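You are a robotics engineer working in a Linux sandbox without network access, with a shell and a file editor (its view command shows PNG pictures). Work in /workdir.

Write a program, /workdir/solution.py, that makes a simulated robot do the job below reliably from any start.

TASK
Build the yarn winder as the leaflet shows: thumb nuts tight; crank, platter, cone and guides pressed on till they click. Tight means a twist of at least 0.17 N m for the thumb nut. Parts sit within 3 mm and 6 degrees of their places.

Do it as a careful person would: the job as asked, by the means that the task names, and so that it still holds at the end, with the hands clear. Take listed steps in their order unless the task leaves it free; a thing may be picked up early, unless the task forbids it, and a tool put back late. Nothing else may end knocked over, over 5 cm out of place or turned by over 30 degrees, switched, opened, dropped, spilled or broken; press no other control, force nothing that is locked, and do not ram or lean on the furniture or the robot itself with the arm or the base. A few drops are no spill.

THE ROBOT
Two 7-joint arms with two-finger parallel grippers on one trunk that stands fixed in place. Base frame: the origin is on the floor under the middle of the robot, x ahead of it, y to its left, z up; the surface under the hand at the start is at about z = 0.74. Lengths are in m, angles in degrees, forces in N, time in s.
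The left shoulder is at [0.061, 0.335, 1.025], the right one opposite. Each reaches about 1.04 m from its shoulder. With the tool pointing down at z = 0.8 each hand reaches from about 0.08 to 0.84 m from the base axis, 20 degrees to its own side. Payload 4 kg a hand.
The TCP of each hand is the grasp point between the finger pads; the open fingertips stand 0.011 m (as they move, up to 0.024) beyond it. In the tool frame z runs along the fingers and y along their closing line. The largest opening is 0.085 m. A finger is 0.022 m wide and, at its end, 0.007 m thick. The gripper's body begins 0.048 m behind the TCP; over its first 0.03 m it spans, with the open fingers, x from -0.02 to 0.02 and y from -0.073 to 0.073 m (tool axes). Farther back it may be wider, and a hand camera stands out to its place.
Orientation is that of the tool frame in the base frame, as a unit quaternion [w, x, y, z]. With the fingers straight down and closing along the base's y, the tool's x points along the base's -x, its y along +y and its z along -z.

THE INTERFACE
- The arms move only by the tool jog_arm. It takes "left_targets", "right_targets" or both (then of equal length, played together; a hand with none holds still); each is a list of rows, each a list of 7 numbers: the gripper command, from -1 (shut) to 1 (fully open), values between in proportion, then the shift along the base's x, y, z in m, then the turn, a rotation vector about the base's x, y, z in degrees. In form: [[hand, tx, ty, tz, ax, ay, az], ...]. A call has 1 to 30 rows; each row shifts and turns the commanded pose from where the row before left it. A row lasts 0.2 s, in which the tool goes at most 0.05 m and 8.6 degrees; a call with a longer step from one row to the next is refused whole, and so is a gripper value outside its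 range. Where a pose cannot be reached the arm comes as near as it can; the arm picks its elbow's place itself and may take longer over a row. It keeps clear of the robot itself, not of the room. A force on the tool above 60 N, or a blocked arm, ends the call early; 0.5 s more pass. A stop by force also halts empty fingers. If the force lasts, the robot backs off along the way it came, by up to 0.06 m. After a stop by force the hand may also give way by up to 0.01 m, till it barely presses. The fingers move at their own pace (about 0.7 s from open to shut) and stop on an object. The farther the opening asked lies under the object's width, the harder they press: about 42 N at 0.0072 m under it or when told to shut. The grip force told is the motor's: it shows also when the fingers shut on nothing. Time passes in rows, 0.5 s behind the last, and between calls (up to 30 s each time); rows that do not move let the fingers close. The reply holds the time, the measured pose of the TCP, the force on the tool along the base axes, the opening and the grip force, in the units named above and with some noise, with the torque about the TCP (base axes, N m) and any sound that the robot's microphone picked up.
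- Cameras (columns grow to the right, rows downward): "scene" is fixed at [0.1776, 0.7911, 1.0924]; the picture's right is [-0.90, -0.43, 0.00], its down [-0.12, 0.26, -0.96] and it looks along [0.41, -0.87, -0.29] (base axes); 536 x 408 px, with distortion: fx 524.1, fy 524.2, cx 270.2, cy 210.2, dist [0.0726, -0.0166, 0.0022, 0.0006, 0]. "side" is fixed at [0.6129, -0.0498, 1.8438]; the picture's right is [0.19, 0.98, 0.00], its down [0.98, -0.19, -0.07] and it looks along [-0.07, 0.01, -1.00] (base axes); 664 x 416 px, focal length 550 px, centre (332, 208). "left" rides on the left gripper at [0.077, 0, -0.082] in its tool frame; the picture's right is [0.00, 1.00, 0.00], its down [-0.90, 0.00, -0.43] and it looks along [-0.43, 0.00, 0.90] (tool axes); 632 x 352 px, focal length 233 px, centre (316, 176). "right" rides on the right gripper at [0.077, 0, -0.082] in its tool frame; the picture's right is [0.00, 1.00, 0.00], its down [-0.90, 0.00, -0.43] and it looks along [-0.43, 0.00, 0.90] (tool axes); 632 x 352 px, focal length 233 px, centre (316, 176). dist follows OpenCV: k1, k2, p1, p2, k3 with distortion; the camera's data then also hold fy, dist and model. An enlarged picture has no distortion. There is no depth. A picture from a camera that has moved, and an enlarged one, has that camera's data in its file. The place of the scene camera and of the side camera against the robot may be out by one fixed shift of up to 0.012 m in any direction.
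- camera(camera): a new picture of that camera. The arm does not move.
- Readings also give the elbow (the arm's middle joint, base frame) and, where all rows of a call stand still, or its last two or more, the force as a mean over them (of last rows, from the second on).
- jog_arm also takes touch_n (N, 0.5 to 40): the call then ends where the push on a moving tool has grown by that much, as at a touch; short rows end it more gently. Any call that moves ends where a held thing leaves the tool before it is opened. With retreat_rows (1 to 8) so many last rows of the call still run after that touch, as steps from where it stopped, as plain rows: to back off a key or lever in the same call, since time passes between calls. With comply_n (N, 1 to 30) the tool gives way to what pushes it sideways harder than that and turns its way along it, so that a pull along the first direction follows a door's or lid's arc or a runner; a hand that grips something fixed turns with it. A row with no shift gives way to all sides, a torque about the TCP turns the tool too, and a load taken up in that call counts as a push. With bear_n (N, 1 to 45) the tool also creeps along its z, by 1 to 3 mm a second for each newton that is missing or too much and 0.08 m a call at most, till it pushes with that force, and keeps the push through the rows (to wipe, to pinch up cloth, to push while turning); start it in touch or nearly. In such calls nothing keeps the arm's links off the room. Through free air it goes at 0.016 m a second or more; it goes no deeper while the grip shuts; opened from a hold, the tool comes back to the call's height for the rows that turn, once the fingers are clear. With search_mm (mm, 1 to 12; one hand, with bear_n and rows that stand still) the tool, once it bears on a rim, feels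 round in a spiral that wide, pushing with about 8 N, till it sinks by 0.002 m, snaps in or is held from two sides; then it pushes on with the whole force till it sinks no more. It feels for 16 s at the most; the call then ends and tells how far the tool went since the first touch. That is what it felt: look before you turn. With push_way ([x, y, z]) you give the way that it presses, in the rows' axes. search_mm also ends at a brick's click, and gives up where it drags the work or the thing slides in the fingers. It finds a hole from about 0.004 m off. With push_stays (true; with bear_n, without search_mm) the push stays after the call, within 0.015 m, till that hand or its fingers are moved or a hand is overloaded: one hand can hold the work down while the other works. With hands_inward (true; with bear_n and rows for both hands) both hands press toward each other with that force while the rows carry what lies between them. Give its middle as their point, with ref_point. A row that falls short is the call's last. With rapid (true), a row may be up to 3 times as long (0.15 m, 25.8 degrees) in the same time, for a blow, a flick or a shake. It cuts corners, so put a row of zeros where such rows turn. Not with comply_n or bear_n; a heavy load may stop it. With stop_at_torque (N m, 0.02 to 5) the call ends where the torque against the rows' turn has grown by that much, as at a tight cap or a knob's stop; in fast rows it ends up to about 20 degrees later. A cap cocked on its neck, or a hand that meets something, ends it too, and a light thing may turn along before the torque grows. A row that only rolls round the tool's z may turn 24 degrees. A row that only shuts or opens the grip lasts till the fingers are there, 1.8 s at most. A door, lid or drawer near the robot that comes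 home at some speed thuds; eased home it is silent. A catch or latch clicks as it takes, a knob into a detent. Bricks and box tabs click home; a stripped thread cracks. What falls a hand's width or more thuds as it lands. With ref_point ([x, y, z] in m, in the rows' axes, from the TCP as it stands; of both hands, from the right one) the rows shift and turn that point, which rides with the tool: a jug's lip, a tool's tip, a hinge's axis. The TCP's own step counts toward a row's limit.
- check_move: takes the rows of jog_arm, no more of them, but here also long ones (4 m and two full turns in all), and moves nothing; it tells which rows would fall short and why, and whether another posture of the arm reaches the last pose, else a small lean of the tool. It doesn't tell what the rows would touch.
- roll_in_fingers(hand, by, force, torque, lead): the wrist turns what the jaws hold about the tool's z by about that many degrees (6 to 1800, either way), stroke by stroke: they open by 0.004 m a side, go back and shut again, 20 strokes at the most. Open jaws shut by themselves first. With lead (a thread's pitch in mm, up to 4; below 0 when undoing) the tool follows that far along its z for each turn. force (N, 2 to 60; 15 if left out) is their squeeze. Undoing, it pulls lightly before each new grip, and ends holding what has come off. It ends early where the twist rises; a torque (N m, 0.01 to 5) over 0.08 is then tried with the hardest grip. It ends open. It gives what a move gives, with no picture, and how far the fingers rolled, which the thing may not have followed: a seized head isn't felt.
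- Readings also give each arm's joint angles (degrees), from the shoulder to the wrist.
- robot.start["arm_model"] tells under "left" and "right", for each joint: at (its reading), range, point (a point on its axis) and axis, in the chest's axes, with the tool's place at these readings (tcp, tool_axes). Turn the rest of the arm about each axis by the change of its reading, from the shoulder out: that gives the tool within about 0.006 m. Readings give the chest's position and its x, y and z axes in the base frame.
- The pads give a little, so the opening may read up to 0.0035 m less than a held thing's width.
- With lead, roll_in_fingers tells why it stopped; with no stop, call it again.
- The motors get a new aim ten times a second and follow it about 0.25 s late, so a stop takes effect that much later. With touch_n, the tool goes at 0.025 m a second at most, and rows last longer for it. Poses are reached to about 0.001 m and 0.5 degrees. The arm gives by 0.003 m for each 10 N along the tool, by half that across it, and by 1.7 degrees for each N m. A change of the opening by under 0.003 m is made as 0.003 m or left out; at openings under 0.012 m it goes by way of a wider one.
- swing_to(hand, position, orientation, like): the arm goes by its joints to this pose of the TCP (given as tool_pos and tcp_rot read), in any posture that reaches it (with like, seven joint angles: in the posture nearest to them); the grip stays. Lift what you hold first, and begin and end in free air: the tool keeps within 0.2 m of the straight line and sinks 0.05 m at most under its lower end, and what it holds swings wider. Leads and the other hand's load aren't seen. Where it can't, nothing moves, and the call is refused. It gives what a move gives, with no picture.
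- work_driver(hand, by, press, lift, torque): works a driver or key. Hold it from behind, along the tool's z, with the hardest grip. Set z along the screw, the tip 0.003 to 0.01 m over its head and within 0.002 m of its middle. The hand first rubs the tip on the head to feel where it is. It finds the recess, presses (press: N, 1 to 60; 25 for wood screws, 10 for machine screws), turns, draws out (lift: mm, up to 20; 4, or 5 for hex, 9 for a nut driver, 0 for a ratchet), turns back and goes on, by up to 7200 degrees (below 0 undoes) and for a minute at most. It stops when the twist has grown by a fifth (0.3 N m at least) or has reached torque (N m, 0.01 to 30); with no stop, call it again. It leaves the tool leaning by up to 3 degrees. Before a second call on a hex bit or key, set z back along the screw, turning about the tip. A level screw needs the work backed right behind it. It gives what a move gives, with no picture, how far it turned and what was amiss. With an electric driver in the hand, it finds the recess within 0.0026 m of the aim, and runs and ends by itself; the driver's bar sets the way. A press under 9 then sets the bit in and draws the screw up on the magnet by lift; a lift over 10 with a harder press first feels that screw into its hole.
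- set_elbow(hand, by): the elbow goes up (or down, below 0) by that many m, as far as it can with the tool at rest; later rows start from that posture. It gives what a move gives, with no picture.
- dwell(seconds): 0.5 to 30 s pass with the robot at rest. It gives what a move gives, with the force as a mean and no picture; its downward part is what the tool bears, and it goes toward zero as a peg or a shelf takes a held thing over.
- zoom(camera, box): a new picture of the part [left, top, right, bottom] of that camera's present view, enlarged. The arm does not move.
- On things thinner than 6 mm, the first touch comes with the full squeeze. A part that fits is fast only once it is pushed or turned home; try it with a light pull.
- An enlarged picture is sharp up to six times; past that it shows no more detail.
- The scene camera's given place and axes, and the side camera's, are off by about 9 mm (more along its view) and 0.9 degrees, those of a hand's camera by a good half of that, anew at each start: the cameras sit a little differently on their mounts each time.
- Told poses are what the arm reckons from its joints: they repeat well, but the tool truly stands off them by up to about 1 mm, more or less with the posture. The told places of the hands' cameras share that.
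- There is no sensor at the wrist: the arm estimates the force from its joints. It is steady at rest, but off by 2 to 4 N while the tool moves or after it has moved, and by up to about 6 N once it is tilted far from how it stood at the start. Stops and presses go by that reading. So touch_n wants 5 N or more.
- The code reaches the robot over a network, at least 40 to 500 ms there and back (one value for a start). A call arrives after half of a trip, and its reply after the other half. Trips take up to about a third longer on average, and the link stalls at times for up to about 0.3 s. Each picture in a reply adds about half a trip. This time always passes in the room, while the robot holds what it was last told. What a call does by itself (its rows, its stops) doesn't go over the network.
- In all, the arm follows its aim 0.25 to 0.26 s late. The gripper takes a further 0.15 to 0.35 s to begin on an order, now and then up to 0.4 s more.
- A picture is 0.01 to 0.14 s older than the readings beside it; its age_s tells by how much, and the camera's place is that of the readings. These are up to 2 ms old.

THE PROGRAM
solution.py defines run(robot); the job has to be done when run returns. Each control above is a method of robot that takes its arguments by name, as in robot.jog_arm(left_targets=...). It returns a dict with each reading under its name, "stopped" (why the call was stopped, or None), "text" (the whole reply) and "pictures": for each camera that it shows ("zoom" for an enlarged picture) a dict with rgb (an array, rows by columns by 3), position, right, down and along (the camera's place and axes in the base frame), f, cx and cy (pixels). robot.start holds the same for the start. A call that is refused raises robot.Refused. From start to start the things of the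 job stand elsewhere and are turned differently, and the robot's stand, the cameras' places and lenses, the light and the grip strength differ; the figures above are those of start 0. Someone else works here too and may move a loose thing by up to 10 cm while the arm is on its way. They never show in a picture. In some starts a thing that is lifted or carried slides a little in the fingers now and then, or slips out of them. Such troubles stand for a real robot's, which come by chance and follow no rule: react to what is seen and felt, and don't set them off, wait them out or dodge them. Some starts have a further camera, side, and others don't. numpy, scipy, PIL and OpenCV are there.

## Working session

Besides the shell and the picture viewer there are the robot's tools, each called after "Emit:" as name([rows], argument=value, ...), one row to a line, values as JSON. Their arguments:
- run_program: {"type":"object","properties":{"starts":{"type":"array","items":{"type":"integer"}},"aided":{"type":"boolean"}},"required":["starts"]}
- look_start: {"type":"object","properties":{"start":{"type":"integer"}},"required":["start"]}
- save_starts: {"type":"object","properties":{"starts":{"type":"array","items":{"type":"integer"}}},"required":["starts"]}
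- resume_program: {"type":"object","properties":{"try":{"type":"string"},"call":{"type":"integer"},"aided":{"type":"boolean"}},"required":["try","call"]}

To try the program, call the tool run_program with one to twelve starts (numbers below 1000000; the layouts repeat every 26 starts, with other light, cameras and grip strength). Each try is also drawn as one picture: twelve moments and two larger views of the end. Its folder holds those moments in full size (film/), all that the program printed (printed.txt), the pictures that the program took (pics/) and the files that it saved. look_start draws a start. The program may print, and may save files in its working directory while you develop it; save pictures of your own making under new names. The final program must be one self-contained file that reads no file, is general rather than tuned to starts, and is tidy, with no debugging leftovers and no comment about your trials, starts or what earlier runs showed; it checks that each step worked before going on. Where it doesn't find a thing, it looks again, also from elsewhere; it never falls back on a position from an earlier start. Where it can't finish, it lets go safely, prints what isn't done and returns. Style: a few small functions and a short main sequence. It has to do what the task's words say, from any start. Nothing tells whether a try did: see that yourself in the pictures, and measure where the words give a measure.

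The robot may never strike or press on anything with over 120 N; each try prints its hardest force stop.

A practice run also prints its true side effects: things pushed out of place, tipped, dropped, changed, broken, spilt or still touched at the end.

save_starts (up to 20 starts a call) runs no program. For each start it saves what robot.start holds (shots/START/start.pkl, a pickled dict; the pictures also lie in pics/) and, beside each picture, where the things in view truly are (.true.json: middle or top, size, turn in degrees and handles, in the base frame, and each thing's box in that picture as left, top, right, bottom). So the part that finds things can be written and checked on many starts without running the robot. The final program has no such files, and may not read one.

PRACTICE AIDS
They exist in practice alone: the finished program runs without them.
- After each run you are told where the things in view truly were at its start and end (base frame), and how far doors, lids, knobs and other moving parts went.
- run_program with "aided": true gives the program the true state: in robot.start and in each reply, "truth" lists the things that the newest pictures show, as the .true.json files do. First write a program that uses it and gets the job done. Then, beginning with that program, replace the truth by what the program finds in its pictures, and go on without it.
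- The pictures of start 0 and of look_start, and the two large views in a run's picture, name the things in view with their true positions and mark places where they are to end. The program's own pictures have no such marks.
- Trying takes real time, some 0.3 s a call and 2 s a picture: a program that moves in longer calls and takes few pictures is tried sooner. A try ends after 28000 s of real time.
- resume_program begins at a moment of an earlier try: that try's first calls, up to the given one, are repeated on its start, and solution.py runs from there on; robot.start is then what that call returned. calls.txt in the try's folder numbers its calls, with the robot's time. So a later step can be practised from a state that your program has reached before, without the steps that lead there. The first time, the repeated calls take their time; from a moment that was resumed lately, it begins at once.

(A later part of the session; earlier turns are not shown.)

View /workdir/dev/guide79_sheet.png

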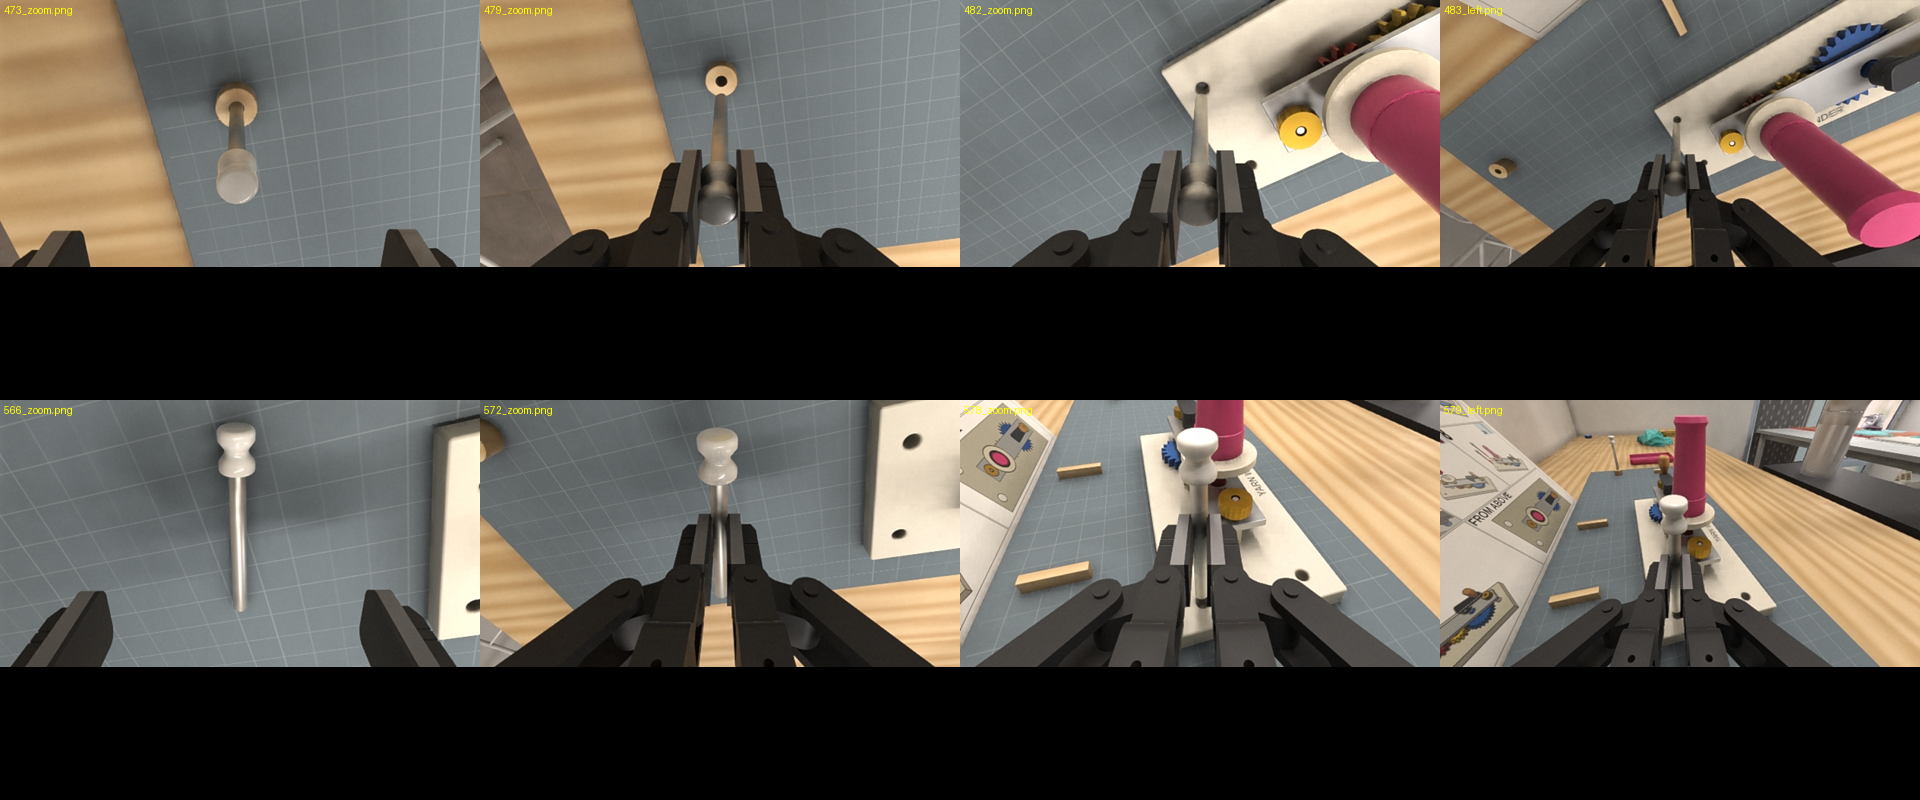

